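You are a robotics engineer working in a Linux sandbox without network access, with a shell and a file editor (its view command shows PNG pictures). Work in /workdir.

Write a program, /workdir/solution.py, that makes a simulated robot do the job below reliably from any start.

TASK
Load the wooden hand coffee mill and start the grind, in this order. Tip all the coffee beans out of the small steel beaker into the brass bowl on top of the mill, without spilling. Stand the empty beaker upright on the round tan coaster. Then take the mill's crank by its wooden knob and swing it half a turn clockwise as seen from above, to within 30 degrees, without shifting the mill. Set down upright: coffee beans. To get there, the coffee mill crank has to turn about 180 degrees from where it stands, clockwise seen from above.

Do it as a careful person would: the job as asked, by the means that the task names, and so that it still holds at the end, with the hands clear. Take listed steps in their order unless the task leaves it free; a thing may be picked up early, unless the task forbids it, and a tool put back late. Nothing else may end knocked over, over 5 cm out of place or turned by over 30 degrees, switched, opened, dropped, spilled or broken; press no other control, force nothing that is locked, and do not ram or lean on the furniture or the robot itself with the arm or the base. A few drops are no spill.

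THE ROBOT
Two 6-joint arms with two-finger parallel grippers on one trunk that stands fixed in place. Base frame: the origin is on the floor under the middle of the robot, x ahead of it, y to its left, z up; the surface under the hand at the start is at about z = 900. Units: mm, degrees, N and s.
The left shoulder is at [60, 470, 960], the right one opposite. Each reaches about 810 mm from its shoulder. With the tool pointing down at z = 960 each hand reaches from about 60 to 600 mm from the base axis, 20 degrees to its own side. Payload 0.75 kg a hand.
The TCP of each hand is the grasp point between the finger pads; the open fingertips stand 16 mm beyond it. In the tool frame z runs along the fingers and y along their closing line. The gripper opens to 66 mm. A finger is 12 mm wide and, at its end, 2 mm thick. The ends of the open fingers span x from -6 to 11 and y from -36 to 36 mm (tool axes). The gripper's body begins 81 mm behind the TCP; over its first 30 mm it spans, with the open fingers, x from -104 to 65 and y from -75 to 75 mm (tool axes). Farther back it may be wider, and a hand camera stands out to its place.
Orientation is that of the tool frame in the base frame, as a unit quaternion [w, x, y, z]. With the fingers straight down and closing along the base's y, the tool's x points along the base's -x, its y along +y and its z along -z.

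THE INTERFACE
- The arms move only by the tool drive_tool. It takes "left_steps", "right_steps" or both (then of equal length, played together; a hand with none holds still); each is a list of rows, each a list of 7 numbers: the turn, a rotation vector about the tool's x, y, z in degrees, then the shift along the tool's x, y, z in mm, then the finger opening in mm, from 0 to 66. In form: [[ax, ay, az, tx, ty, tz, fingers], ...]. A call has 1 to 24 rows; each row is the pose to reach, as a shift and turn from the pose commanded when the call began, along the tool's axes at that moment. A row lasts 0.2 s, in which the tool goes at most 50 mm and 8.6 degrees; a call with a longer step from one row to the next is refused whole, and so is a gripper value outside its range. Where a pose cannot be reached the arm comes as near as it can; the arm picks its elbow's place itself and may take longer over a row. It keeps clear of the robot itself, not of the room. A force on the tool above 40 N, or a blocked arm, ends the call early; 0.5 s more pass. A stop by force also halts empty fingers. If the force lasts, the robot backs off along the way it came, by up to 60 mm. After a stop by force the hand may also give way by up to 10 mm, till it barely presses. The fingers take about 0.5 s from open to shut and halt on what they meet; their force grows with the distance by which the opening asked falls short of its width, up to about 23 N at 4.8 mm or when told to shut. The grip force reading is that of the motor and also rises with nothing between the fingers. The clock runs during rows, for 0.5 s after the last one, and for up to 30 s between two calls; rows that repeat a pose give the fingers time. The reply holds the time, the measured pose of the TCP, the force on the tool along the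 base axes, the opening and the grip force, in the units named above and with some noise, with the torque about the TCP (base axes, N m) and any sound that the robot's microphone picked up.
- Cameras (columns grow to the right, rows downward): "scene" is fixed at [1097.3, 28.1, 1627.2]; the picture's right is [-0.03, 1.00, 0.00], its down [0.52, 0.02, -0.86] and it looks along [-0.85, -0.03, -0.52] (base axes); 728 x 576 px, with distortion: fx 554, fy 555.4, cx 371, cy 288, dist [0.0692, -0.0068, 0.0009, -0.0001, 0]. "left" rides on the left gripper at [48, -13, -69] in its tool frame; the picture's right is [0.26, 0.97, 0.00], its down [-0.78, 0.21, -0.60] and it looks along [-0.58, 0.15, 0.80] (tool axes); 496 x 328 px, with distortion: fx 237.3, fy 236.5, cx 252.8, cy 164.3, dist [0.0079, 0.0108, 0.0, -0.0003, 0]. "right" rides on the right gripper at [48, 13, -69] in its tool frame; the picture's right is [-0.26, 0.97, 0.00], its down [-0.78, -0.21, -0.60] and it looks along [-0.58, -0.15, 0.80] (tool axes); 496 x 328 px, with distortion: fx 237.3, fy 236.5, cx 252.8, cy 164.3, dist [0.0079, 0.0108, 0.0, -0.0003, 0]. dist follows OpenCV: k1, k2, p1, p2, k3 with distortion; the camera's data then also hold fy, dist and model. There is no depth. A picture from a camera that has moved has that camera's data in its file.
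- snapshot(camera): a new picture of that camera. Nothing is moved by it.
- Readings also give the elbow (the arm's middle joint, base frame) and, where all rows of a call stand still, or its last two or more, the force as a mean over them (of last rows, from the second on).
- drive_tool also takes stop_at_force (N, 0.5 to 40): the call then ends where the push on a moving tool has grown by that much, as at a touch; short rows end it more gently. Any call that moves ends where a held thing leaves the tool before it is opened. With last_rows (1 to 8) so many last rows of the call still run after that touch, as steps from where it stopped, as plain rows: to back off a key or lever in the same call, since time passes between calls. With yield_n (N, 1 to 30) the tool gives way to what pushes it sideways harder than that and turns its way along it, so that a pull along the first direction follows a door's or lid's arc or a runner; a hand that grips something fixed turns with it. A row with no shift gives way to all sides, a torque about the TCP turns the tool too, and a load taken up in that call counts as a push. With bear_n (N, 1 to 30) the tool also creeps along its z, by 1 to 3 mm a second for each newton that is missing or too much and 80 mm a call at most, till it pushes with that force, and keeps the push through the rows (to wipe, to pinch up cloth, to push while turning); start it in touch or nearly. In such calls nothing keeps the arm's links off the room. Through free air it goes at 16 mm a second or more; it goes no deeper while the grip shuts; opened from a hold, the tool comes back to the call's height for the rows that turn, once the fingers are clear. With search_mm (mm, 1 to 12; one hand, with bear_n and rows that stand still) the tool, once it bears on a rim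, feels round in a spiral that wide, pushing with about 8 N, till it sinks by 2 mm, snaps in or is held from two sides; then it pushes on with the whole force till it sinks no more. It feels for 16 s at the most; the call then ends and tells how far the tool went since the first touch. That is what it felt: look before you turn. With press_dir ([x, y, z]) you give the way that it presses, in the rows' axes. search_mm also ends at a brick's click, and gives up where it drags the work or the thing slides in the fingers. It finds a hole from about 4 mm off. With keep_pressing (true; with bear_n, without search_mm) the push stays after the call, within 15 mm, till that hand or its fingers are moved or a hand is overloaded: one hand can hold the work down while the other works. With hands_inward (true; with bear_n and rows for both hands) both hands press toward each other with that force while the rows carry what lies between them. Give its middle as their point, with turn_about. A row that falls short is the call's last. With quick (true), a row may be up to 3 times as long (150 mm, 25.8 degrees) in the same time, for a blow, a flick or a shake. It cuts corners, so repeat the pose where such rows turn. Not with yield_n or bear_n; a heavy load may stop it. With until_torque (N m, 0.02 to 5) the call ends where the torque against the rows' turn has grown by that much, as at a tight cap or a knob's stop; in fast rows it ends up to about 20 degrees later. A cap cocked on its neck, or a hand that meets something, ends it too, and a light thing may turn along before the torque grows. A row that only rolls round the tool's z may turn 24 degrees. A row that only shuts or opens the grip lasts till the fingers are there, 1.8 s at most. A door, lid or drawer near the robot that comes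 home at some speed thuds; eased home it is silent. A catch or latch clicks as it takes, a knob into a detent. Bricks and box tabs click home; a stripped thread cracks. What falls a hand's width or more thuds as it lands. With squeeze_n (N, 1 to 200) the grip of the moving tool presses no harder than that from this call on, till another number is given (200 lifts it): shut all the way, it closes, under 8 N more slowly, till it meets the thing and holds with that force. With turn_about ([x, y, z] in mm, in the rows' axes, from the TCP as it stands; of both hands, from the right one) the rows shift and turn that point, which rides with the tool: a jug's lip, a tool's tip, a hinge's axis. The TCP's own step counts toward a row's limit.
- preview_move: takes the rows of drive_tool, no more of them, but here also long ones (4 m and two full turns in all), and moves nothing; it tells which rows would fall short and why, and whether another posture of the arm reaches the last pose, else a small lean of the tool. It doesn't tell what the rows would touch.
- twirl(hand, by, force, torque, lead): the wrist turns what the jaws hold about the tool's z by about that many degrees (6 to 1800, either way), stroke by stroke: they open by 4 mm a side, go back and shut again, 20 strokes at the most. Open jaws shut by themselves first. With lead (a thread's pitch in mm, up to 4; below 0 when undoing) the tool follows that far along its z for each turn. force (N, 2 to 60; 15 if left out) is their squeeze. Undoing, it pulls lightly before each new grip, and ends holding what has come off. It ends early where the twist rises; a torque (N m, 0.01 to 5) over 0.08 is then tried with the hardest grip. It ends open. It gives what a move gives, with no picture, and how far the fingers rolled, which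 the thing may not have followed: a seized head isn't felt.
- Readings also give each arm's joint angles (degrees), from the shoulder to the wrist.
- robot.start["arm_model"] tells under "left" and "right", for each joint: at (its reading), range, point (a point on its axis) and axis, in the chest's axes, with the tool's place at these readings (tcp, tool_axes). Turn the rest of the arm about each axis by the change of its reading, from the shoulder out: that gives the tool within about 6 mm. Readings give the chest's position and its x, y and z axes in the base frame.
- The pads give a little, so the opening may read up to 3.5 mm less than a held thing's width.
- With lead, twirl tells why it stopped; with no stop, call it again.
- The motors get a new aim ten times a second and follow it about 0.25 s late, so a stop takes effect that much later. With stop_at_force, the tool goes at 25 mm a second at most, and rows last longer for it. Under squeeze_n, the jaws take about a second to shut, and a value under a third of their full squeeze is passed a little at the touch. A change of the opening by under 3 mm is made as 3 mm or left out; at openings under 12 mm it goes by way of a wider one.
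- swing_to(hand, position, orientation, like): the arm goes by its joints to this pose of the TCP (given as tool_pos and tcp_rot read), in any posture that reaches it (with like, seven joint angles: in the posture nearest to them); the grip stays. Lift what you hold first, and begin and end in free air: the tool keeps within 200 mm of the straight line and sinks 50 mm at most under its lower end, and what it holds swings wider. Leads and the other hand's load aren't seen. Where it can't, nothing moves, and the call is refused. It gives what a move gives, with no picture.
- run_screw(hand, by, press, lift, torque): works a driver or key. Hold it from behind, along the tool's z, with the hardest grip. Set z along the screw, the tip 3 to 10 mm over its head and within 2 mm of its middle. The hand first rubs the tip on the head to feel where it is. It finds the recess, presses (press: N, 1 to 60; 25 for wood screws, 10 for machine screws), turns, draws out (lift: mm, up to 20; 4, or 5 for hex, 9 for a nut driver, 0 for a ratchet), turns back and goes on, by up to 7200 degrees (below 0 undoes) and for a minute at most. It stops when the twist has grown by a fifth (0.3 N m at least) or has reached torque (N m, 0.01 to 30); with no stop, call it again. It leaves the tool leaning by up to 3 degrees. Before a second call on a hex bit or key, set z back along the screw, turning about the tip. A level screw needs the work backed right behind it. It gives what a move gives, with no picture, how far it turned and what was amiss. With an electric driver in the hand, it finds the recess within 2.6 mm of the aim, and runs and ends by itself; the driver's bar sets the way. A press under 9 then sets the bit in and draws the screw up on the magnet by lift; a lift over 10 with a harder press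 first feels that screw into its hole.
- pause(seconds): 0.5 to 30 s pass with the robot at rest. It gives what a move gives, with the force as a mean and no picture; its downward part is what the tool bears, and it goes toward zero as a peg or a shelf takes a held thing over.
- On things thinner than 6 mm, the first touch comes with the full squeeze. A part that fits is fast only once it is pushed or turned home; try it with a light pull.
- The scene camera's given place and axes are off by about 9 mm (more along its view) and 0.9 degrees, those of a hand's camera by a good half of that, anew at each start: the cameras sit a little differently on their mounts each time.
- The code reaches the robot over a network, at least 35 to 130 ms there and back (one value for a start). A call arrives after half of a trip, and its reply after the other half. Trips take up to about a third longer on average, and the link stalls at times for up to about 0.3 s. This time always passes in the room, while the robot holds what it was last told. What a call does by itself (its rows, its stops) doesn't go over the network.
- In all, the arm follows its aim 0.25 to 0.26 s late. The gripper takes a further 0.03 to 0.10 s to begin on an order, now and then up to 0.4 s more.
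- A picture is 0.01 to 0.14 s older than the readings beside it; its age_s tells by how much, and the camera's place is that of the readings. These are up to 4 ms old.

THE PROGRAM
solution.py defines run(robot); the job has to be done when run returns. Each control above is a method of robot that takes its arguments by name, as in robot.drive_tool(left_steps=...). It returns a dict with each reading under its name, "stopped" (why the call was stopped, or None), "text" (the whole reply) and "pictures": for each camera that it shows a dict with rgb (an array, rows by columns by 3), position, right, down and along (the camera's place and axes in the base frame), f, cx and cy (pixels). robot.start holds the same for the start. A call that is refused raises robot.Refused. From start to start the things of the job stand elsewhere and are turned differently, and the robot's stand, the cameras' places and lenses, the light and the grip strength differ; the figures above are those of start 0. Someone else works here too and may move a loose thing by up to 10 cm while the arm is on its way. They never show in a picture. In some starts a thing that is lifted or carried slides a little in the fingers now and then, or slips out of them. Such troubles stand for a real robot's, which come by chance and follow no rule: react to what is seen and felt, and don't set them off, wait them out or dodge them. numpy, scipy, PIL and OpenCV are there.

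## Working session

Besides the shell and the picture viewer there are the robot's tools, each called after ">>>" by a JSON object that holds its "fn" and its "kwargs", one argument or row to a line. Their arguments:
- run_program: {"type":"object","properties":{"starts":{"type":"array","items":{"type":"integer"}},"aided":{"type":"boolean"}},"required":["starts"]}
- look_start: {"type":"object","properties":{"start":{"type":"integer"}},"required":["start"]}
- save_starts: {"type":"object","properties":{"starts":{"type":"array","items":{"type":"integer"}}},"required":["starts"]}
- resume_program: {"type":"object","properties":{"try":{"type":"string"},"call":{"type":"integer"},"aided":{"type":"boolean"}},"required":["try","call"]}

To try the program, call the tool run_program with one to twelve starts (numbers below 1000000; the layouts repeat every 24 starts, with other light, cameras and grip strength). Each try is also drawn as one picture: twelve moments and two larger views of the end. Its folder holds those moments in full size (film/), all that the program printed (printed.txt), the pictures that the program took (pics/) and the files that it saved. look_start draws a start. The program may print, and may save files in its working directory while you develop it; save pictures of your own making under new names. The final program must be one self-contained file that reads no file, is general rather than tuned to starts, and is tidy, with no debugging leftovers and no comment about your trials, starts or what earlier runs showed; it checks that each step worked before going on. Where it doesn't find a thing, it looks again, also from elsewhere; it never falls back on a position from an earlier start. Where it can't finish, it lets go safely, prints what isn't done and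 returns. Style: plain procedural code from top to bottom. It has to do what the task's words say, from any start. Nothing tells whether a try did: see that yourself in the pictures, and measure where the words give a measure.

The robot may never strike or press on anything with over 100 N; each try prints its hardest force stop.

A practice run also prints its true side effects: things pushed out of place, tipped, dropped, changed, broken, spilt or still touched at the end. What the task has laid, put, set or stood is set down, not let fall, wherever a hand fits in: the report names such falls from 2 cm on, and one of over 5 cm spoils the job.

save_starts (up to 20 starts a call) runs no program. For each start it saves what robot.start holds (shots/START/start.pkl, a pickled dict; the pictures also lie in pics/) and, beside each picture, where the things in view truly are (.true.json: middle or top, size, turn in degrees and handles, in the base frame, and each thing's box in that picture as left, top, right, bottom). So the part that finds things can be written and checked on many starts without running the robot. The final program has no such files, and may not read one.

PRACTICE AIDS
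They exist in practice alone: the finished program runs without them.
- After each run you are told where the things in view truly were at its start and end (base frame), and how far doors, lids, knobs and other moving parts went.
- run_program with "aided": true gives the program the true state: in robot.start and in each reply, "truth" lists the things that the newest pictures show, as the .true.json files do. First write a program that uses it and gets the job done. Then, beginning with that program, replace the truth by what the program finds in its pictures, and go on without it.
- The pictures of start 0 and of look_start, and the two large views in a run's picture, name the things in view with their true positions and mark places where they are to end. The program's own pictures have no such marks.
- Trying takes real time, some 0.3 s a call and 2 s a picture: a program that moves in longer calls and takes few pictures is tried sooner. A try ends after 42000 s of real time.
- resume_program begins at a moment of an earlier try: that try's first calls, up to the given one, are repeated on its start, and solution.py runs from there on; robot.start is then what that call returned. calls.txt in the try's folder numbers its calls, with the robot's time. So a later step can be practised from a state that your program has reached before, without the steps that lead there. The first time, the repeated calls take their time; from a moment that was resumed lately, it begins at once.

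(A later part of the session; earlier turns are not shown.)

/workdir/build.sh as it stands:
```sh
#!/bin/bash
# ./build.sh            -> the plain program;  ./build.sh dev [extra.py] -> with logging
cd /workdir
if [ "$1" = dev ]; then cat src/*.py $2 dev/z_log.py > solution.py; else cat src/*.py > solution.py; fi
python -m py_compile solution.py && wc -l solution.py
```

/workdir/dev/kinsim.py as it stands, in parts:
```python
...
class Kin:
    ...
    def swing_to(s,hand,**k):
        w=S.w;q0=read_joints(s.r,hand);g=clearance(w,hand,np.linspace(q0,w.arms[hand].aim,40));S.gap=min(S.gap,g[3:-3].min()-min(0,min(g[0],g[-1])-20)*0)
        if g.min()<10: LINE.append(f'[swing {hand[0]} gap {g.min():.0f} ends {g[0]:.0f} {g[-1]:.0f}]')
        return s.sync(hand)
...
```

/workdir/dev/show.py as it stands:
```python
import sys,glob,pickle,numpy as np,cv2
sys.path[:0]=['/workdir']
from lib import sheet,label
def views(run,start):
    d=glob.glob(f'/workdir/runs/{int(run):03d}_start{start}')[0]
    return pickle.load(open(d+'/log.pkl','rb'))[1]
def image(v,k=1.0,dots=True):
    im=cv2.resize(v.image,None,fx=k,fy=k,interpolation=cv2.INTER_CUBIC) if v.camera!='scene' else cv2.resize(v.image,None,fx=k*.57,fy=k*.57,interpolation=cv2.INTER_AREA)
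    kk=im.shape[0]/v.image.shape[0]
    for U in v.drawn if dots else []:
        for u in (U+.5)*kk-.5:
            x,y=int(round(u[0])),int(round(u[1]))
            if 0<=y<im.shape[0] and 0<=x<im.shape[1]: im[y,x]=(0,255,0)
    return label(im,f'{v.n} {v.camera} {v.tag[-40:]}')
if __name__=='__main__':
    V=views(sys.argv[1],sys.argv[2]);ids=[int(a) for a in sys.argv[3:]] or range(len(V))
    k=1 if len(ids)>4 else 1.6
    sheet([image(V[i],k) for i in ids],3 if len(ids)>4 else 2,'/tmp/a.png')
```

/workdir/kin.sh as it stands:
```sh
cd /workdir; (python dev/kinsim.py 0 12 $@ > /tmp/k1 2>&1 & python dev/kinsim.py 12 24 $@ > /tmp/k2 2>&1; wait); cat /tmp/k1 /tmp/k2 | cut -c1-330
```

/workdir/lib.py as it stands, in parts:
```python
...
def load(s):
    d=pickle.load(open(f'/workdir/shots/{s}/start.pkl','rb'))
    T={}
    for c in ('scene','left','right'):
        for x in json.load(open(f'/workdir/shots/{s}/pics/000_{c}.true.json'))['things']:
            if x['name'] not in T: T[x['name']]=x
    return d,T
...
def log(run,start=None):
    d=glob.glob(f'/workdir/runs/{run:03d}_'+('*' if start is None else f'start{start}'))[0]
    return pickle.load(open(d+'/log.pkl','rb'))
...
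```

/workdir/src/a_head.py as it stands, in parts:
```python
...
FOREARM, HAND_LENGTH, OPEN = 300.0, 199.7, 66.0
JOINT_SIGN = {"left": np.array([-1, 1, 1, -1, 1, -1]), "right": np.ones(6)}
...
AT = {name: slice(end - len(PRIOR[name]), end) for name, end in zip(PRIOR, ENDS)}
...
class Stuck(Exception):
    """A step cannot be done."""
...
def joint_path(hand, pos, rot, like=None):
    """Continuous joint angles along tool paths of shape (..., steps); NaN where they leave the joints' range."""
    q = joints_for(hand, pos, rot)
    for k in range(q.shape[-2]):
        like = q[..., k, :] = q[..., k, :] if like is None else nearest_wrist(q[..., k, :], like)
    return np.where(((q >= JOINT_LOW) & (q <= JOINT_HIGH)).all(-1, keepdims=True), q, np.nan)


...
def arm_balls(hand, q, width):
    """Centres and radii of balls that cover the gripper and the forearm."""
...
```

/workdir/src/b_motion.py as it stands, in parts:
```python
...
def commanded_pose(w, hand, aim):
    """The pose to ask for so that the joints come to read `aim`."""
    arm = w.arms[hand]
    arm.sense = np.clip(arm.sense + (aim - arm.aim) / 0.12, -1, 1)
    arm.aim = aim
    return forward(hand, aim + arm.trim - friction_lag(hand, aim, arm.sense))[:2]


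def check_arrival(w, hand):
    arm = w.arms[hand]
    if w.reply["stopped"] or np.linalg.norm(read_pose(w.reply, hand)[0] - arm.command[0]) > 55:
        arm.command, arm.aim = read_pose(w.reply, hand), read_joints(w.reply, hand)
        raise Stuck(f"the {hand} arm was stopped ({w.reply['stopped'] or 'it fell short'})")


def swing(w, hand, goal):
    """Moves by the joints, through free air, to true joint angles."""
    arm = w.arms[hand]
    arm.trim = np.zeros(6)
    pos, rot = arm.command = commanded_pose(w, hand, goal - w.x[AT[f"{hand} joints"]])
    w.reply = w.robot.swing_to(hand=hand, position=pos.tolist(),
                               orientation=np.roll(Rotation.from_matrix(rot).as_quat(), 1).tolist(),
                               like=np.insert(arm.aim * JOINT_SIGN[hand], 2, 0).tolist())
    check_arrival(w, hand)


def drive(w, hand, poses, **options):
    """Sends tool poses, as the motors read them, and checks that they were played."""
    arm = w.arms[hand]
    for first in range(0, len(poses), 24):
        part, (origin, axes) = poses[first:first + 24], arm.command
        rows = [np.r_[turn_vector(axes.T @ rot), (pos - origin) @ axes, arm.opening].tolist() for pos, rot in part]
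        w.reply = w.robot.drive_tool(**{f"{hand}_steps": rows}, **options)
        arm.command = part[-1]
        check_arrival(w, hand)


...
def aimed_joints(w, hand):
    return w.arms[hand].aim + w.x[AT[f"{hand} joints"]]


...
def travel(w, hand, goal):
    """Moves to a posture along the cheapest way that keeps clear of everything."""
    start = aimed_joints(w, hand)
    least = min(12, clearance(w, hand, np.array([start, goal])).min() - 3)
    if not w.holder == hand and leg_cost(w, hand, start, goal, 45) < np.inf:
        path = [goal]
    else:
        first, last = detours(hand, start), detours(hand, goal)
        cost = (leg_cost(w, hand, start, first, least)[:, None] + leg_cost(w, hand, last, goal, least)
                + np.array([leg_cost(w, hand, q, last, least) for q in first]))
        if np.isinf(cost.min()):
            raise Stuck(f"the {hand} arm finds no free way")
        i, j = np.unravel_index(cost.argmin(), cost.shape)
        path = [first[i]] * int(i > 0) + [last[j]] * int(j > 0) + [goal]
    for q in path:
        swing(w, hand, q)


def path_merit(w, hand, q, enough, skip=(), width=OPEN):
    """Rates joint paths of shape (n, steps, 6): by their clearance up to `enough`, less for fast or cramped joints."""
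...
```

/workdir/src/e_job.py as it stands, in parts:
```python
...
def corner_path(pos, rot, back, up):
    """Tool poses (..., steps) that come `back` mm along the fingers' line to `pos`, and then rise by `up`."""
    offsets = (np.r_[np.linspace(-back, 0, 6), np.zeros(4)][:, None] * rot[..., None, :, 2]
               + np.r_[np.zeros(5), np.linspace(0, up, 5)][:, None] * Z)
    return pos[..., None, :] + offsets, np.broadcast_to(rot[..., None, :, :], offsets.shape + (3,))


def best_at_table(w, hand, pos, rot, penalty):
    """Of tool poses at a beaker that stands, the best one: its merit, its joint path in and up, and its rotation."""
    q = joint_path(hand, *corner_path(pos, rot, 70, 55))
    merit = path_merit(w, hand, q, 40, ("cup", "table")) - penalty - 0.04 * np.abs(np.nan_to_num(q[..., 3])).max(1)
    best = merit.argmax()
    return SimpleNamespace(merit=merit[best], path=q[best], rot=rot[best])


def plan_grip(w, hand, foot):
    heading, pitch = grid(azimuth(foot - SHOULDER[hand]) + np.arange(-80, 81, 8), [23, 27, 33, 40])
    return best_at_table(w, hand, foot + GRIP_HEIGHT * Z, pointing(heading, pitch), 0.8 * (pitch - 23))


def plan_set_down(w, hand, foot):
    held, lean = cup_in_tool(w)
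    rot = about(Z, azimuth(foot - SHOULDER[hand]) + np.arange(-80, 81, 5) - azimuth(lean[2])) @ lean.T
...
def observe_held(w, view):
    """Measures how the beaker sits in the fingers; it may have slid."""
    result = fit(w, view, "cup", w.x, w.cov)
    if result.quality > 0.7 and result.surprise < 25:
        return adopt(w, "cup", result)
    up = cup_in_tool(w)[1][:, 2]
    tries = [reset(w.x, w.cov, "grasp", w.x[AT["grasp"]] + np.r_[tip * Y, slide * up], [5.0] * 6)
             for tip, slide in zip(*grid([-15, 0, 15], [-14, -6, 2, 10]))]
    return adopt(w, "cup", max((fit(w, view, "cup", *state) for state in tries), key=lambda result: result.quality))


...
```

```bash
cd /workdir && python - <<'E'
p='src/b_motion.py';s=open(p).read()
a=s.index('def swing');b=s.index('def drive')
s=s[:a]+'''def swing(w, hand, goal):
    """Moves by the joints, through free air, to true joint angles; in two halves if the robot refuses the whole."""
    arm, start = w.arms[hand], aimed_joints(w, hand)
    before = arm.aim, arm.sense
    arm.trim = np.zeros(6)
    pos, rot = commanded_pose(w, hand, goal - w.x[AT[f"{hand} joints"]])
    try:
        w.reply = w.robot.swing_to(hand=hand, position=pos.tolist(),
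                                   orientation=np.roll(Rotation.from_matrix(rot).as_quat(), 1).tolist(),
                                   like=np.insert(arm.aim * JOINT_SIGN[hand], 2, 0).tolist())
    except w.robot.Refused:
        arm.aim, arm.sense = before
        if np.abs(goal - start).max() < 10:
            raise Stuck(f"the {hand} arm cannot swing there")
        swing(w, hand, (start + goal) / 2)
        return swing(w, hand, goal)
    arm.command = pos, rot
    check_arrival(w, hand)


'''+s[b:]
s=s.replace('''    least = min(12,''','''    if np.abs(goal - start).max() < 0.5:
        return
    least = min(12,''')
open(p,'w').write(s)
p='src/e_job.py';s=open(p).read()
a=s.index('def best_at_table');b=s.index('def plan_grip')
s=s[:a]+'''def best_at_table(w, hand, pos, rot, penalty):
    """Of tool poses at a beaker that stands, the best one: its merit, its joint path in and up, and its rotation.

    The hand keeps to the robot's side of the beaker, since other things may stand beyond it.
    """
    q = joint_path(hand, *corner_path(pos, rot, 70, 55))
    centres, radii = arm_balls(hand, np.nan_to_num(q[:, :6]), OPEN)
    beyond = np.maximum((centres[..., 0] + radii).max((1, 2)) - np.maximum(pos[..., 0] + 50, 470), 0)
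    merit = (path_merit(w, hand, q, 28, ("cup", "table")) - penalty - 0.5 * beyond
             - 0.06 * np.abs(np.nan_to_num(q[..., 3])).max(1))
    best = merit.argmax()
    return SimpleNamespace(merit=merit[best], path=q[best], rot=rot[best])


'''+s[b:]
open(p,'w').write(s)
E
./kin.sh; ./build.sh dev
```

```text
0 gripR 27 0/23 | pour -65/40/0 g7 q5 52 | setR 23 -30/23@398,158 | crankR 13 51/30 | gap 31 n 52
1 gripR 27 0/23 | pour -83/40/0 g7 q5 63 | setR -126 -80/23@332,288 | setR 27 0/23@330,-150 | gripL 26 0/23 | setL 24 80/23@332,288 | crankR 11 46/30 | gap 28 n 74
2 gripR 26 0/23 | pour -51/40/0 g7 q5 42 | setR 23 -35/23@418,123 | crankR 16 42/40 | gap 30 n 55
3 gripR 27 0/23 | pour -46/50/0 g5 q5 41 | setR 26 0/23@306,115 | crankR 12 63/15 | gap 33 n 52
4 gripR 24 -80/23 | pour -48/40/0 g6 q5 42 | setR 23 -20/23@374,183 | crankR 16 50/40 | gap 28 n 54
5 gripR 28 0/23 | pour -63/60/0 g7 q5 13 | setR 23 -20/23@358,194 | crankR 16 51/35 | gap 32 n 52
6 gripR 25 -80/23 | pour -58/40/0 g7 q5 52 | setR 27 0/23@292,65 | crankR 15 46/35 | gap 28 n 53
7 gripR 28 0/23 | pour -75/40/0 g7 q5 59 | setR 24 -45/23@377,112 | crankR 15 42/35 | gap 30 n 54
8 gripR 24 -72/23 | pour -83/30/0 g7 q5 64 | setR 24 -60/23@410,50 | crankR 16 33/40 | gap 28 n 55
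9 gripR 28 0/23 | pour -44/60/0 g4 q5 29 | setR -126 -80/23@500,177 | setR 27 0/23@330,0 | gripL 27 0/23 | setL 27 0/23@500,177 | crankR 8 65/10 | gap 33 n 72
10 gripR 27 0/23 | pour -60/50/0 g7 q5 41 | setR 23 -25/23@478,123 | crankR -2 64/10 | gap 28 n 52
11 gripR 27 0/23 | pour -51/50/0 g7 q5 40 | setR 27 0/23@291,13 | crankR 12 72/15 | gap 33 n 51
12 gripR 25 -80/23 | pour -68/30/0 g7 q5 65 | setR -126 -80/23@312,261 | setR 24 -60/23@330,100 | gripL 28 0/23 | setL 24 80/23@312,261 | crankR 16 45/35 | gap 28 n 78
13 gripR 28 0/23 | pour -48/50/0 g6 q5 40 | setR -126 -80/23@445,233 | setR 27 0/23@330,0 | gripL 27 0/23 | setL 28 0/23@445,233 | crankR 13 66/15 | gap 33 n 72
14 gripR 25 -80/23 | pour -55/30/0 g7 q5 65 | setR 21 -45/23@374,132 | crankR 16 50/35 | gap 28 n 54
15 gripR 24 -80/23 | pour -48/50/0 g6 q5 40 | setR 26 0/23@392,166 | crankR 12 68/15 | gap 28 n 54
16 gripR 26 0/23 | pour -61/50/0 g7 q5 40 | setR 26 0/23@321,89 | crankR 4 77/10 | gap 30 n 51
17 gripR 24 -80/23 | pour -52/40/0 g7 q5 42 | setR -16 -35/23@498,102 | setR 27 0/23@330,50 | gripL 28 0/23 | setL 27 0/23@498,102 | crankR 16 44/35 | gap 28 n 75
18 gripR 24 -80/23 | pour -48/60/0 g6 q5 41 | setR -126 -80/23@416,217 | setR 27 0/23@330,0 | gripL 27 0/23 | setL 28 0/23@416,217 | crankL 12 -45/30 | gap 23 n 73
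19 gripR 26 0/23 | STUCK there is no room to pour in pour/g/plan_pour | gap 30 n 10
20 gripR 28 0/23 | pour -70/60/0 g7 q5 29 | setR 26 0/23@420,74 | crankR -11 52/15 | gap 22 n 51
21 gripR 27 0/23 | pour -84/30/0 g7 q5 64 | setR 23 -35/23@507,72 | crankR 16 41/40 | gap 26 n 54
22 gripR 25 -80/23 | pour -84/30/0 g7 q5 74 | setR 26 0/23@321,108 | crankR 16 45/35 | gap 28 n 56
23 gripR 27 0/23 | pour -47/50/0 g6 q5 39 | setR -126 -80/23@425,206 | setR 27 0/23@330,25 | gripL 28 0/23 | setL 28 0/23@425,206 | crankR 14 63/20 | gap 33 n 72
1293 solution.py
```

>>> {"fn": "run_program", "kwargs": {
  "starts": [0],
  "aided": true
}}

```text
start 0: the program ran to its end; ended at 177 s after 119 calls; force stops 0; side effects: none; picture: runs/013_start0/film.png
truly, at the start (base frame, mm): coffee bean cup middle [333.0, -164.0, 943.0], turned 158.0 degrees; coffee mill middle [470.0, -63.0, 992.0], turned 90.0 degrees; coaster middle [398.0, 158.0, 903.0], turned -1.0 degrees; coffee mill crank middle [505.0, -21.0, 1113.0], turned to 40.0 degrees (shut 0.0, open 360.0); egg cup middle [330.0, -613.0, 924.0], turned 90.0 degrees; water jug middle [581.0, -392.0, 975.0], turned -100.0 degrees; kitchen scale tare button middle [569.0, 345.0, 919.0], slid to -0.0 (shut 0.0, open 2.0); wooden spoon middle [560.0, -640.0, 908.0], turned -87.0 degrees; kitchen scale middle [655.0, 400.0, 909.0], turned -90.0 degrees
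truly, at the end (base frame, mm): coffee bean cup middle [394.0, 158.0, 950.0], turned 142.0 degrees; coffee mill middle [470.0, -63.0, 992.0], turned 90.0 degrees; coaster middle [398.0, 158.0, 904.0], turned -1.0 degrees; coffee mill crank middle [510.0, -100.0, 1114.0], turned to 132.0 degrees (shut 0.0, open 360.0); coffee grounds box middle [486.0, -63.0, 940.0], turned 90.0 degrees; pasta dough middle [645.0, -180.0, 917.0], turned -90.0 degrees; dough plate middle [645.0, -180.0, 908.0], turned -90.0 degrees; water jug middle [581.0, -392.0, 975.0], turned -100.0 degrees; juice glass middle [725.0, -10.0, 943.0], turned -90.0 degrees; orange half middle [675.0, 105.0, 931.0], turned -90.0 degrees; cream jug middle [723.0, -371.0, 955.0], turned -70.0 degrees; kitchen scale tare button middle [569.0, 345.0, 919.0], slid to -0.0 (shut 0.0, open 2.0); fruit board middle [675.0, 150.0, 907.0], turned -90.0 degrees; orange half middle [675.0, 195.0, 931.0], turned -90.0 degrees; kitchen scale middle [655.0, 400.0, 909.0], turned -90.0 degrees
truly, parts that move: coffee mill crank turns from 0 (shut) to 360 (open) degrees: 40 at the start, 38.2 to 132 on the way, 132 at the end; kitchen scale tare button slides from 0 (shut) to 2 (open) mm: -0 at the start, -0 to -0 on the way, -0 at the end; soda maker button slides from 0 (shut) to 12 (open) mm: -0 at the start, -0 to -0 on the way, -0 at the end
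^^^^^^^^^^^^^^^
  File "solution.py", line 349, in drive
    check_arrival(w, hand)
    ~~~~~~~~~~~~~^^^^^^^^^
  File "solution.py", line 318, in check_arrival
    raise Stuck(f"the {hand} arm was stopped ({w.reply['stopped'] or 'it fell short'})")
<run_path>.Stuck: the right arm was stopped (stopped in row 16 (right hand): the held thing left the tool; the commanded pose is now the measured one)
```

```bash
cd /workdir && grep -v "^ *\(File\|\^\|~\)" runs/013_start0/log.txt | tail -n +30 | cut -c1-190 | sed 's/share/s/; s/surprise/u/' | grep -v "^    [a-z]"; python dev/show.py 13 0 7 8 9 10 11 12 13 14 15 16 17 18
```

```text
      poor cup q0.44 s0.72 u1
      poor cup q0.62 s0.72 u43
      adopt cup q0.87 s0.72 u0 at [ 331.9 -162.6  900. ] moved [-3.1  4.1 -0. ] err [-1.1  1.4 -0.5] tilt 0/0 
26 t32.7 pick_cup/glide r n6 pos[ 345.  -175.3  944.4] miss[2.1 0.3 2.9] rot[ 0.4 -0.6 -0.1] q[ 47  -3 145   6 -28  -2] F[-6.4 -9.7  3.4] w65.9 g0.0
27 t33.5 pick_cup/settle r n1 pos[ 341.2 -174.6  940.4] miss[-1.7  1.  -1.1] rot[-0.   0.1  0.1] q[ 48  -3 146   6 -28  -2] F[3.1 0.9 4.7] w65.9 g0.0
28 t34.2 pick_cup/settle r n1 pos[ 342.8 -176.   940.1] miss[-0.1 -0.4 -1.4] rot[-0.2  0.4 -0.2] q[ 48  -3 145   6 -28  -2] F[ -2.8  -0.9 -12.2] w65.9 g0.2
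29 t35.0 pick_cup/settle r n1 pos[ 344.4 -175.3  943.4] miss[1.5 0.3 1.9] rot[ 0.5 -0.2 -0. ] q[ 47  -3 145   6 -28  -1] F[-2.8 -0.8 -8.2] w65.9 g0.0
30 t35.7 pick_cup/settle r n1 pos[ 342.3 -176.   941.6] miss[-0.6 -0.4  0.1] rot[ 0.2 -0.   0.3] q[ 47  -3 146   5 -28  -1] F[ 8.2  8.9 -7.1] w65.9 g0.1
31 t37.3 pick_cup/set_fingers r n4 pos[ 341.3 -176.5  941.3] miss[-1.6 -0.9 -0.2] rot[-0.1  0.1 -0.1] q[ 48  -3 146   7 -28  -2] F[ 8.   6.  -1.4] w54.7 g22.7
32 t38.6 pick_cup/shift/glide r n4 pos[ 341.4 -175.   959.1] miss[-0.8 -0.1 -2.4] rot[-0.6  0.3  0.3] q[ 48  -7 144   6 -22  -2] F[ -1.5  -1.5 -13. ] w54.7 g23.2
33 t40.5 pick_cup/shift/glide r n6 pos[ 338.6 -173.1  993.9] miss[-2.3  0.4 -2.7] rot[-0.6  0.5  0.4] q[ 48 -13 141   8 -13  -4] F[ -0.9   2.  -10.1] w54.7 g22.8
34 t43.1 pour/travel/swing r n0 pos[ 394.2 -284.  1064.9] miss[-1.   1.2 -2.6] rot[0.  0.5 0.2] q[ 29 -26 137   6   4  -2] F[  0.6   0.5 -12.6] w54.7 g23.2
35 swing_to REFUSED it found no way there; nothing moved
36 t45.0 travel/swing/swing r n0 pos[ 463.7 -249.6 1040.6] miss[-1.2  0.7 -1.5] rot[-0.1  0.2  0.1] q[ 20  -5 113  39  32 -47] F[-13.8  -3.1  -5.6] w54.7 g22.7
37 t46.6 travel/swing/swing r n0 pos[ 534.1 -203.1 1079.1] miss[-0.9  0.3 -2.4] rot[-0.5  0.   0.2] q[ 12  17  89  75  60 -94] F[-16.5  -2.1  -4.2] w52.8 g19.7
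38 t49.0 look/travel/swing l n0 pos[ 447.3   -3.8 1181.9] miss[0.9 0.6 0.6] rot[-0.1 -0.2  0.3] q[ -43   20   60  -34   48 -112] F[-15.2  14.8  -9. ] w65.9 g0.1
   picture 7 left pour/look
      adopt mill q0.65 s0.91 u0 at [471.8 -64.8 900. ] moved [-0.   0.2  0. ] err [ 1.8 -1.8  0. ] 0.5
      adopt cup q0.89 s0.57 u11 at [ 534.5 -202.  1028.7] moved [ 3.7 -8.3  3.7] err [ 5.5  0.7 -0.8] tilt 1/1 [-0.1  0.7  0.4 -1.  -1.5 -4.3]
41 t55.2 pour/glide r n18 pos[ 517.1 -170.1 1083. ] miss[-0.2 -1.  -2.4] rot[ 0.   0.1 -0. ] q[ 28  14  76  16  54 -66] F[-14.3  -8.9  -8.1] w52.8 g18.8
42 t56.0 pour/settle r n1 pos[ 517.7 -169.4 1085.2] miss[ 0.4 -0.3 -0.2] rot[-0.2  0.1 -0.2] q[ 29  14  76  16  55 -66] F[-16.1  -9.3 -10. ] w52.8 g19.1
   picture 8 left pour
      adopt mill q0.66 s0.91 u2 at [473.7 -64.7 900. ] moved [-0.1 -0.   0. ] err [ 3.7 -1.7  0. ] 0.8
      adopt cup q0.76 s0.88 u4 at [ 533.9 -196.4 1057.3] moved [-0.4 -0.2 -2.1] err [ 6.5 -0.9 -0.8] tilt 45/45 [-0.   0.8  0.2 -1.  -1.2 -4.3]
45 t60.7 pour/glide r n10 pos[ 506.  -144.8 1090.1] miss[-0.9  0.8  0.6] rot[ 0.2  0.2 -0.3] q[ 41  18  67 -16  64 -53] F[-15.8 -15.4 -10.7] w52.8 g18.6
46 t61.4 pour/settle r n1 pos[ 508.2 -144.6 1090.5] miss[1.3 1.  1. ] rot[-0.1 -0.5  0.2] q[ 41  18  67 -16  64 -54] F[2.8 3.5 8.5] w52.8 g18.9
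47 t62.2 pour/settle r n1 pos[ 506.  -146.8 1088.6] miss[-0.9 -1.2 -0.9] rot[-0.7 -0.1  0.3] q[ 41  18  67 -16  64 -54] F[15.4 13.7  4.4] w52.8 g18.5
48 t62.9 pour/settle r n1 pos[ 505.4 -145.3 1088.9] miss[-1.5  0.3 -0.6] rot[0.2 0.6 0.3] q[ 41  18  67 -15  64 -54] F[-16.4 -12.9 -10.8] w52.8 g19.3
49 t63.7 pour/settle r n1 pos[ 509.3 -145.5 1090.9] miss[2.4 0.1 1.4] rot[ 0.3 -0.5 -0. ] q[ 41  18  67 -16  64 -54] F[-8.5 -7.  -4.1] w52.8 g18.8
50 t64.4 pour/settle r n1 pos[ 506.6 -147.5 1088.3] miss[-0.3 -1.9 -1.2] rot[-0.1  0.2 -0.5] q[ 41  18  67 -16  64 -53] F[17.8 14.1  5.1] w52.8 g18.5
   picture 9 left pour
      adopt mill q0.65 s0.90 u1 at [474.4 -64.1 900. ] moved [-0.1  0.1  0. ] err [ 4.4 -1.1  0. ] 0.9
      adopt cup q0.77 s0.88 u1 at [ 525.6 -180.7 1081.3] moved [-0.3  1.1 -0.6] err [ 6.2 -0.3 -1.1] tilt 70/70 [ 0.   0.7  0.1 -0.9 -0.9 -4.7]
53 t71.2 pour/glide r n20 pos[ 509.7 -150.  1103.9] miss[  5.9 -12.5  10.6] rot[ 1.4 -0.9 -2.4] q[ 47  22  60 -36  74 -51] F[-10.2 -21.3  -3.6] w52.8 g19.2
54 t71.9 pour/settle r n1 pos[ 511.3 -147.2 1099.9] miss[ 7.5 -9.7  6.6] rot[ 0.9 -1.1 -1.9] q[ 47  23  60 -36  74 -51] F[ 6.5 -5.9 13.5] w52.8 g19.2
55 t72.7 pour/settle r n1 pos[ 493.7 -121.4 1078.1] miss[-10.1  16.1 -15.2] rot[-1.9  1.5  3.6] q[ 50  24  62 -35  73 -54] F[3.9 3.9 9.8] w52.8 g19.2
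56 t73.4 pour/settle r n1 pos[ 498.6 -131.3 1089.7] miss[-5.2  6.2 -3.6] rot[-1.   0.9  1.4] q[ 49  24  60 -36  75 -54] F[ -2.   -2.8 -11. ] w52.8 g18.6
57 t74.2 pour/settle r n1 pos[ 501.3 -131.2 1092.7] miss[-2.5  6.3 -0.6] rot[-0.9  0.3  1.8] q[ 49  24  60 -36  74 -54] F[ 8.2 14.1 -1.7] w52.8 g19.5
58 t74.9 pour/settle r n1 pos[ 502.9 -135.8 1091.9] miss[-0.9  1.7 -1.4] rot[0.  0.  0.7] q[ 49  23  61 -36  74 -52] F[13.6 21.4  4.9] w52.8 g18.8
   picture 10 left pour
      adopt mill q0.68 s0.75 u0 at [474.6 -63.5 900. ] moved [-0. -0.  0.] err [ 4.6 -0.5  0. ] 0.8
      adopt cup q0.72 s0.83 u1 at [ 522.8 -169.3 1103. ] moved [-0.4  1.   0.4] err [ 5.8  0.2 -0. ] tilt 90/90 [ 0.   0.7  0.  -0.9 -1.2 -5.3]
61 t80.5 pour/glide r n15 pos[ 503.6 -135.9 1102.6] miss[ 1.5 -3.8  3.3] rot[ 1.  -0.3 -1.2] q[ 52  28  57 -49  81 -54] F[ -8.9 -13.9  -6.9] w52.8 g19.2
62 t81.2 pour/settle r n1 pos[ 502.4 -130.7 1098.1] miss[ 0.3  1.4 -1.2] rot[ 0.3 -0.   0. ] q[ 53  28  57 -49  80 -54] F[1.9 2.9 5.6] w52.8 g19.1
63 t82.0 pour/settle r n1 pos[ 501.1 -133.1 1097.7] miss[-1.  -1.  -1.6] rot[-0.2  0.4 -0.5] q[ 53  28  57 -49  81 -54] F[11.7 14.9  1.8] w52.8 g18.8
64 t82.8 pour/settle r n1 pos[ 501.9 -130.4 1099.6] miss[-0.2  1.7  0.3] rot[ 0.4 -0.3  0.3] q[ 53  28  57 -49  80 -54] F[15.5 21.   4.7] w52.8 g18.6
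65 t83.6 pour/settle r n1 pos[ 501.4 -133.5 1104.3] miss[-0.7 -1.4  5. ] rot[ 0.3 -0.2 -0.3] q[ 53  28  56 -49  81 -55] F[ -4.2  -4.5 -10.3] w52.8 g19.6
66 t84.5 pour/settle r n1 pos[ 504.  -129.5 1094.8] miss[ 1.9  2.6 -4.5] rot[-0.1 -0.   0.1] q[ 53  28  57 -49  80 -54] F[2.5 4.9 7.5] w52.8 g18.9
   picture 11 left pour
      adopt mill q0.66 s0.69 u0 at [474.5 -63.3 900. ] moved [-0.  0.  0.] err [ 4.5 -0.3  0. ] 0.8
      poor cup q0.58 s0.78 u0
      adopt cup q0.59 s0.77 u2 at [ 521.6 -156.6 1116.5] moved [0.4 0.8 0.8] err [5.2 1.5 1. ] tilt 106/105 [ 0.2  0.9 -0.3 -0.6 -2.  -5.6]
69 t92.3 pour/glide r n24 pos[ 498.9 -120.1 1103.5] miss[ 1.5 -0.  -3.8] rot[ 0.1  0.4 -0.1] q[ 58  35  54 -69  88 -60] F[-11.6 -23.3  -7.7] w52.8 g19.2
70 t93.1 pour/settle r n1 pos[ 498.1 -120.  1108. ] miss[0.7 0.1 0.7] rot[ 0.1 -0.1 -0.1] q[ 58  35  54 -70  88 -60] F[ 1.1  0.  -6.9] w52.8 g18.9
   picture 12 left pour
      adopt mill q0.72 s0.67 u1 at [474.4 -63.2 900. ] moved [-0.1  0.1  0. ] err [ 4.4 -0.2  0. ] 0.8
      poor cup q0.00 s0.00 u0
      FAIL cup q0.53 s0.38 u0 at [ 507.9 -136.3 1150.2] moved [0. 0. 0.] err [4.4 1.4 1.9] tilt 130/130 [ 0.2  0.9 -0.3 -0.7 -2.  -5.6]
73 t100.8 pour/glide r n24 pos[ 508.1 -145.8 1087.1] miss[-10.6  23.    1.3] rot[-23.4  -9.9   0.7] q[ 41  18  68 -16  63 -53] F[18.  16.   7.8] w52.5 g22.8
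74 t103.4 pour/glide r n10 pos[ 519.7 -168.4 1083.5] miss[ 1.   0.4 -2.3] rot[-0.6 -0.3  0.1] q[ 29  14  76  15  54 -65] F[18.7 11.2  7.3] w52.5 g22.2
   picture 13 left pour
      adopt mill q0.65 s0.90 u1 at [474.4 -63.2 900. ] moved [-0.  0.  0.] err [ 4.4 -0.2  0. ] 0.8
      adopt cup q0.76 s0.90 u0 at [ 535.9 -194.4 1057. ] moved [ 0.6 -0.   0.2] err [ 7.3  0.2 -1.2] tilt 45/46 [ 0.2  0.9 -0.3 -0.5 -2.2 -5.7]
77 t109.6 pour/glide r n18 pos[ 533.6 -193.2 1074.7] miss[ 0.4  0.6 -3.5] rot[-0.9  0.  -0.3] q[ 13  17  89  75  58 -94] F[3.4 2.6 5.5] w52.5 g22.9
78 t111.8 rest/travel/swing l n0 pos[ 299.3  471.9 1159.4] miss[0.5 0.3 0.8] rot[ 0.1 -0.3 -0.1] q[ -1 -20  91   2 109   2] F[11.4 -1.2 10.1] w65.9 g0.0
79 t113.5 stand_on_coaster/travel/swing r n0 pos[ 529.8 -194.1 1195.2] miss[-0.1 -0.7 -1.3] rot[-0.5 -0.   0. ] q[ 13  15  69  64  67 -71] F[ -2.    0.  -10.3] w52.5 g23.0
80 t115.6 stand_on_coaster/travel/swing r n0 pos[ 325.7    9.7 1297. ] miss[-3.1 -7.7 16.1] rot[ 1.8 -1.   0.1] q[60  5 62  3 45  0] F[ -7.  -14.6 -17.3] w52.5 g22.7
81 t117.6 stand_on_coaster/travel/swing r n0 pos[413.8 152.6 997.7] miss[-0.7  1.6 -1.7] rot[0.3 0.2 0.6] q[ 68  47  51 -58  36  71] F[ -8.4 -25.8  -0.8] w51.5 g20.3
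82 t119.5 look/travel/swing l n0 pos[ 405.5  289.7 1025. ] miss[ 1.1  1.  -0.1] rot[ 0.5 -0.6 -0. ] q[ -5  15  92 -48  96  10] F[1.  0.9 5.3] w65.9 g0.0
   picture 14 left stand_on_coaster/inspect/look
      adopt coaster q0.61 s0.96 u0 at [400.8 159.7 900. ] moved [0.  0.1 0. ] err [2.8 1.7 0.5] 
      poor cup q0.51 s0.66 u19
      FAIL cup q0.58 s0.66 u4 at [399.9 162.2 961.2] moved [0. 0. 0.] err [ 5.9  0.9 -7.3] tilt 0/5 [ 0.2  0.9 -0.3 -0.6 -2.2 -5.7]
85 t123.0 rest/travel/swing l n0 pos[ 299.4  472.  1159.7] miss[0.2 0.1 1.1] rot[ 0.2 -0.1  0. ] q[ -1 -20  91   2 109   1] F[ 1.4 -1.4 -8. ] w65.9 g0.1
86 t125.2 stand_on_coaster/set_down/glide r n8 pos[414.9 150.7 950.6] miss[-0.9  0.7 -1.8] rot[0.3 0.4 0.3] q[ 68  50  55 -68  33  82] F[2.3 6.  4.5] w51.5 g19.9
87 t126.0 stand_on_coaster/set_down/settle r n1 pos[416.  148.9 950.7] miss[ 0.2 -1.1 -1.7] rot[ 0.   0.2 -0.3] q[ 68  50  55 -68  34  83] F[ -5.4 -19.5   1.2] w51.5 g20.5
88 t126.7 stand_on_coaster/set_down/settle r n1 pos[416.1 150.7 953.8] miss[0.3 0.7 1.4] rot[ 0.1 -0.  -0. ] q[ 68  50  55 -68  34  82] F[ -9.2 -24.5   2.5] w51.5 g20.4
89 t127.5 stand_on_coaster/set_down/settle r n1 pos[414.6 150.8 949.6] miss[-1.2  0.8 -2.8] rot[0.  0.3 0.2] q[ 68  50  55 -68  34  82] F[0.4 1.6 2.7] w51.5 g20.1
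90 t128.2 stand_on_coaster/set_down/settle r n1 pos[416.5 147.1 951.4] miss[ 0.7 -2.9 -1. ] rot[ 0.1  0.1 -0.7] q[ 68  49  56 -68  34  83] F[10.8 26.8 -6. ] w51.5 g20.3
91 t129.1 stand_on_coaster/set_down/settle r n1 pos[415.5 150.9 954.3] miss[-0.3  0.9  1.9] rot[ 0.1 -0.7  0.7] q[ 68  49  56 -69  33  83] F[ -8.6 -22.4   1.1] w51.5 g20.7
92 t130.1 set_down/shift/glide r n2 pos[416.3 151.4 952.2] miss[0.4 1.4 2.7] rot[ 0.6 -0.1  0.6] q[ 68  50  55 -69  33  83] F[1.3 3.6 3.5] w51.5 g20.4
93 t131.1 set_down/shift/glide r n2 pos[416.3 150.5 948.5] miss[0.3 0.6 1.9] rot[ 0.5 -0.3  0.4] q[ 68  50  56 -70  33  85] F[1.4 5.5 5.6] w51.5 g20.4
94 t132.0 set_down/shift/glide r n2 pos[416.5 150.6 943.5] miss[ 0.5  0.7 -0.1] rot[ 0.3 -0.1  0.4] q[ 68  50  56 -70  33  85] F[-2.3 -4.5  2.9] w51.5 g19.8
95 t133.0 set_down/shift/glide r n2 pos[416.8 150.7 941. ] miss[0.7 0.9 0.3] rot[ 0.2 -0.1  0.4] q[ 68  50  56 -71  33  85] F[-1.8 -2.7  3.9] w51.5 g19.6
96 t133.9 set_down/shift/glide r n2 pos[417.2 150.8 941. ] miss[1.  1.  3.2] rot[ 0.4 -0.3  0.5] q[ 68  50  56 -71  33  86] F[-1.9 -4.1  5.3] w51.5 g20.6
97 t134.9 set_down/shift/glide r n2 pos[417.7 151.1 941. ] miss[1.5 1.4 6.2] rot[ 0.5 -0.4  0.5] q[ 68  50  56 -72  33  86] F[-0.1 -0.2  5.8] w51.5 g19.9
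98 t136.1 set_down/shift/glide r n3 pos[417.2 149.9 941.1] miss[1.1 0.1 1.7] rot[ 0.1 -0.3  0.2] q[ 68  50  56 -71  33  85] F[-0.9 -4.5 -7.8] w51.5 g20.6
99 t137.7 stand_on_coaster/set_down/set_fingers r n4 pos[416.7 150.5 943.1] miss[0.6 0.7 3.7] rot[ 0.3 -0.   0.1] q[ 68  50  56 -70  33  85] F[-0.3  0.5 -6.3] w65.9 g0.1
100 t140.6 set_down/shift/glide r n12 pos[365.9 112.  970.7] miss[1.6 0.9 4.2] rot[ 0.5 -0.5  0.2] q[ 72  37  76 -81  35  99] F[ 8.2 17.9 -5.4] w65.9 g0.0
101 t142.1 look/travel/swing r n0 pos[ 332.8   49.2 1016.7] miss[0.5 0.8 0.4] rot[ 0.4  0.1 -0.2] q[ 74  21  94 -82  37 102] F[ 7.  16.7 -1.7] w65.9 g0.1
102 t144.5 look/travel/swing r n0 pos[ 361.3   68.7 1090.3] miss[-0.6  0.6  1.2] rot[ 0.3  0.2 -0.1] q[ 60  20  72   3  36 156] F[-1.7 -0.7 -8.7] w65.9 g0.0
103 t145.5 look/travel/swing r n0 pos[ 360.5   69.1 1089.9] miss[-0.5  0.2 -0.9] rot[-0.3  0.1  0.1] q[ 58  21  71  17  38 139] F[-12.4 -17.2  -8.7] w65.9 g0.0
   picture 15 right stand_on_coaster/inspect/look
      adopt cup q0.81 s1.00 u2 at [399.3 159.3 907. ] moved [-2.7 -0.6 -0. ] err [ 5.3  1.3 -0.5] tilt 0/0 
      adopt coaster q0.74 s0.71 u1 at [402.4 159.4 900. ] moved [0.8 0.  0. ] err [ 4.4  1.4 -0.5] 
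106 t148.3 rest/travel/swing r n0 pos[ 326.4    7.9 1141.3] miss[ 0.7 -0.4  0.8] rot[-0.1 -0.2 -0.2] q[ 57   6  82  16  41 140] F[ 9.5 14.7  6.3] w65.9 g0.1
107 t150.8 rest/travel/swing r n0 pos[ 292.2 -465.1 1158.1] miss[-0.7 -0.2  1.2] rot[-0.4 -0.4  0. ] q[ -1 -20  91   3 110   0] F[11.4  1.1  9.4] w65.9 g0.1
108 t153.2 look/travel/swing r n0 pos[ 428.6 -122.3 1198.6] miss[1.3 0.1 0.5] rot[ 0.3 -0.1 -0.4] q[ 34  13  54  26  82 110] F[-14.8  -9.6 -13.5] w65.9 g0.0
   picture 16 right inspect_mill/inspect/look
      adopt mill q0.56 s1.00 u2 at [475.5 -63.1 900. ] moved [0.1 0.2 0. ] err [ 5.5 -0.1  0. ] 0.6
      adopt crank q0.99 s0.78 u0 at [475.5 -63.1 900. ] moved [-0. -0.  0.] err 2.1 52.3
111 t157.6 turn_crank/travel/swing r n0 pos[ 469.3  -64.6 1224.8] miss[ 0.8 -0.4  1. ] rot[ 0.1 -0.1  0.2] q[47 12 61 -8 50 12] F[16.5 16.5 13.7] w65.9 g0.1
112 t158.7 turn_crank/travel/swing r n0 pos[ 518.4  -15.2 1173.7] miss[-0.6  0.3 -0.6] rot[-0.1 -0.4  0.3] q[47 26 49 -8 47 12] F[-17.5 -17.4 -11.9] w65.9 g0.0
   picture 17 right turn_crank
115 t162.3 turn_crank/glide r n9 pos[ 521.9  -17.  1125.4] miss[2.  0.1 1.3] rot[-0.  -0.3 -0.2] q[ 47  25  61 -11  37  17] F[18.9 19.4  8.2] w65.9 g0.1
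116 t163.0 turn_crank/settle r n1 pos[ 519.5  -17.3 1124. ] miss[-0.4 -0.2 -0.1] rot[-0.  -0.1 -0. ] q[ 47  24  62 -11  37  16] F[18.6 19.4  6.2] w65.9 g0.1
117 t167.4 turn_crank/set_fingers r n4 pos[ 518.5  -17.3 1124.6] miss[-1.4 -0.2  0.5] rot[ 0.  -0.1  0.1] q[ 47  24  62 -11  37  17] F[16.5 15.7  5.8] w23.4 g7.3
118 t172.7 turn_crank/glide r n24 pos[ 536.7  -90.1 1125.7] miss[103.8  37.6   2.1] rot[0.6 0.1 1.1] q[38 16 74  2 31  1] F[18.  17.2  7.4] w23.7 g6.8
119 t176.9 turn_crank/glide r n24 pos[ 502.3 -134.7 1125.6] miss[69.4 -7.   2. ] rot[ 0.7 -0.3  0.5] q[36  5 90  5 27 -2] F[-3.  -1.4 -2.5] w0.0 g5.3 stopped=stopped in row 16 (right hand): 
Traceback (most recent call last):
<run_path>.Stuck: the right arm was stopped (stopped in row 16 (right hand): the held thing left the tool; the commanded pose is now the measured one)

joints [ 1.   0.4 -0.3 -1.8 -0.  -1.2] [ 1.1  0.3 -0.6 -2.9 -1.4 -0.3] cpu 19Traceback (most recent call last):
  File "/workdir/dev/show.py", line 18, in <module>
    sheet([image(V[i],k) for i in ids],3 if len(ids)>4 else 2,'/tmp/a.png')
                 ~^^^
IndexError: list index out of range
```

View /tmp/a.png

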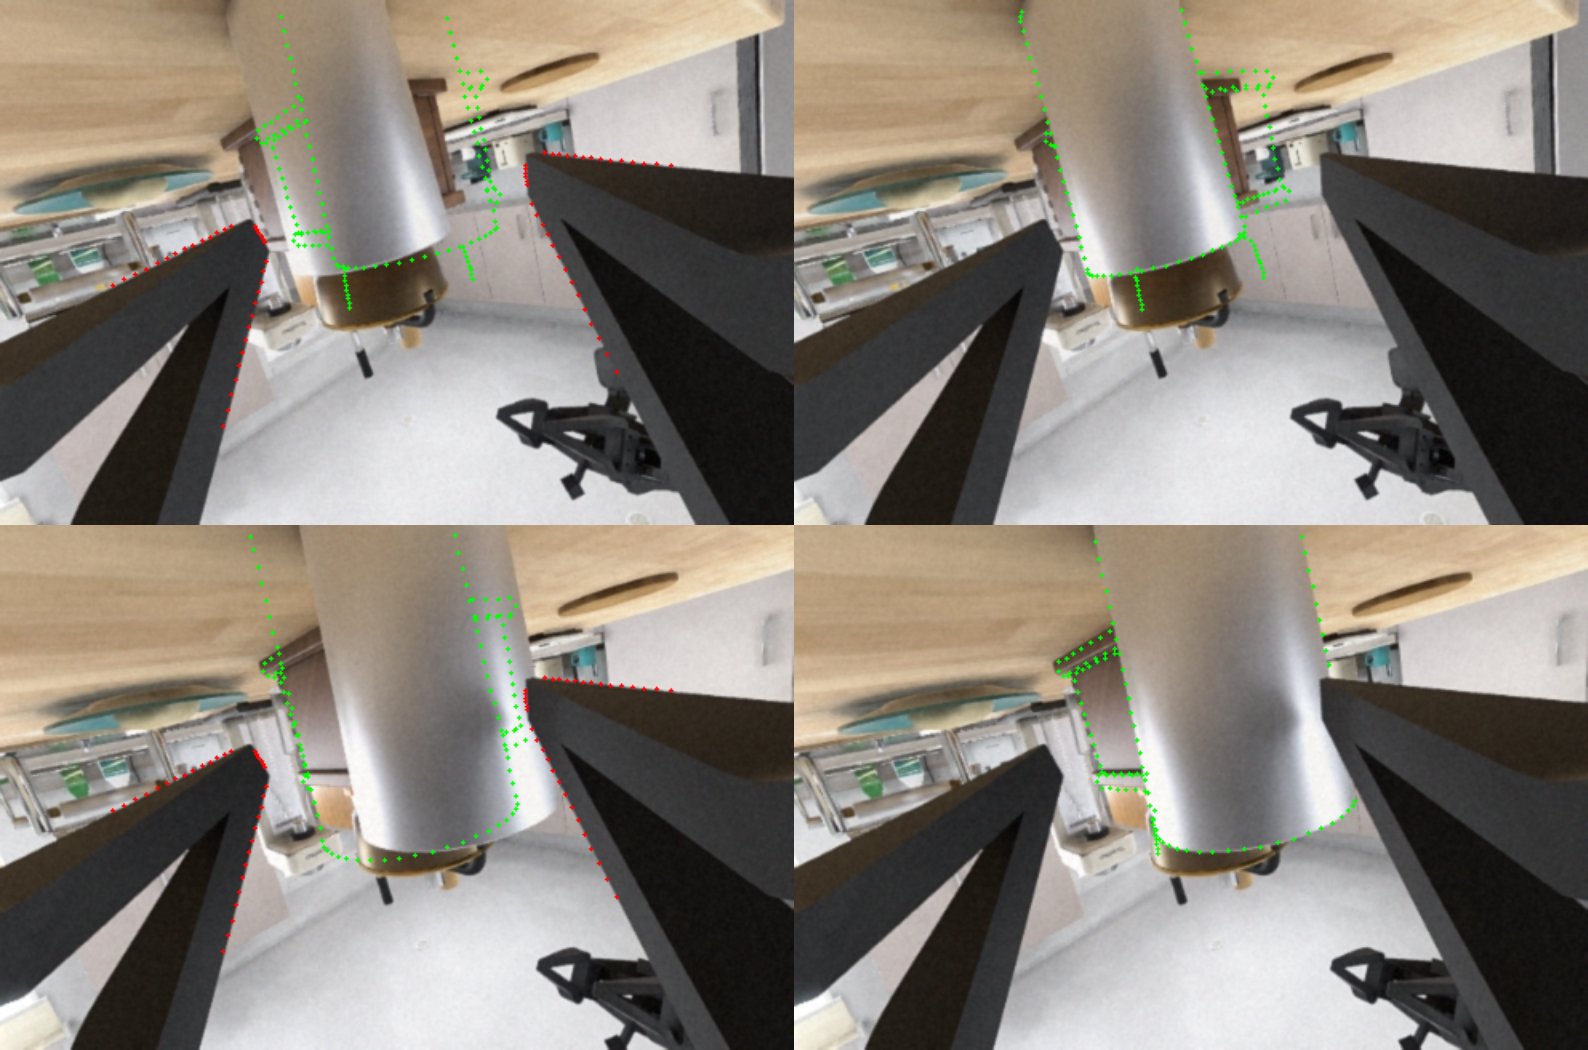

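```bash
cd /workdir && sed -i "s/ids=\[int(a) for a in sys.argv\[3:\]\] or/ids=[int(a) for a in sys.argv[3:] if int(a)<len(V)] or/; s/^import sys,glob/import os;os.system('rm -f \/tmp\/a.png')\nimport sys,glob/" dev/show.py && python dev/show.py 13 0 7 8 9 10 11 12 13 14 15 16 17; python - <<'E'
import pickle,numpy as np
L=pickle.load(open('runs/013_start0/log.pkl','rb'))[0]
for n,k,r in L:
    if r['time_s'] in (71.2,115.6) or abs(r['time_s']-71.2)<.06: print(n,r['text'][:900]);
print({k for n,_,r in L for k in r})
E
```

```text
Traceback (most recent call last):
  File "<stdin>", line 4, in <module>
KeyError: 'time_s'
```

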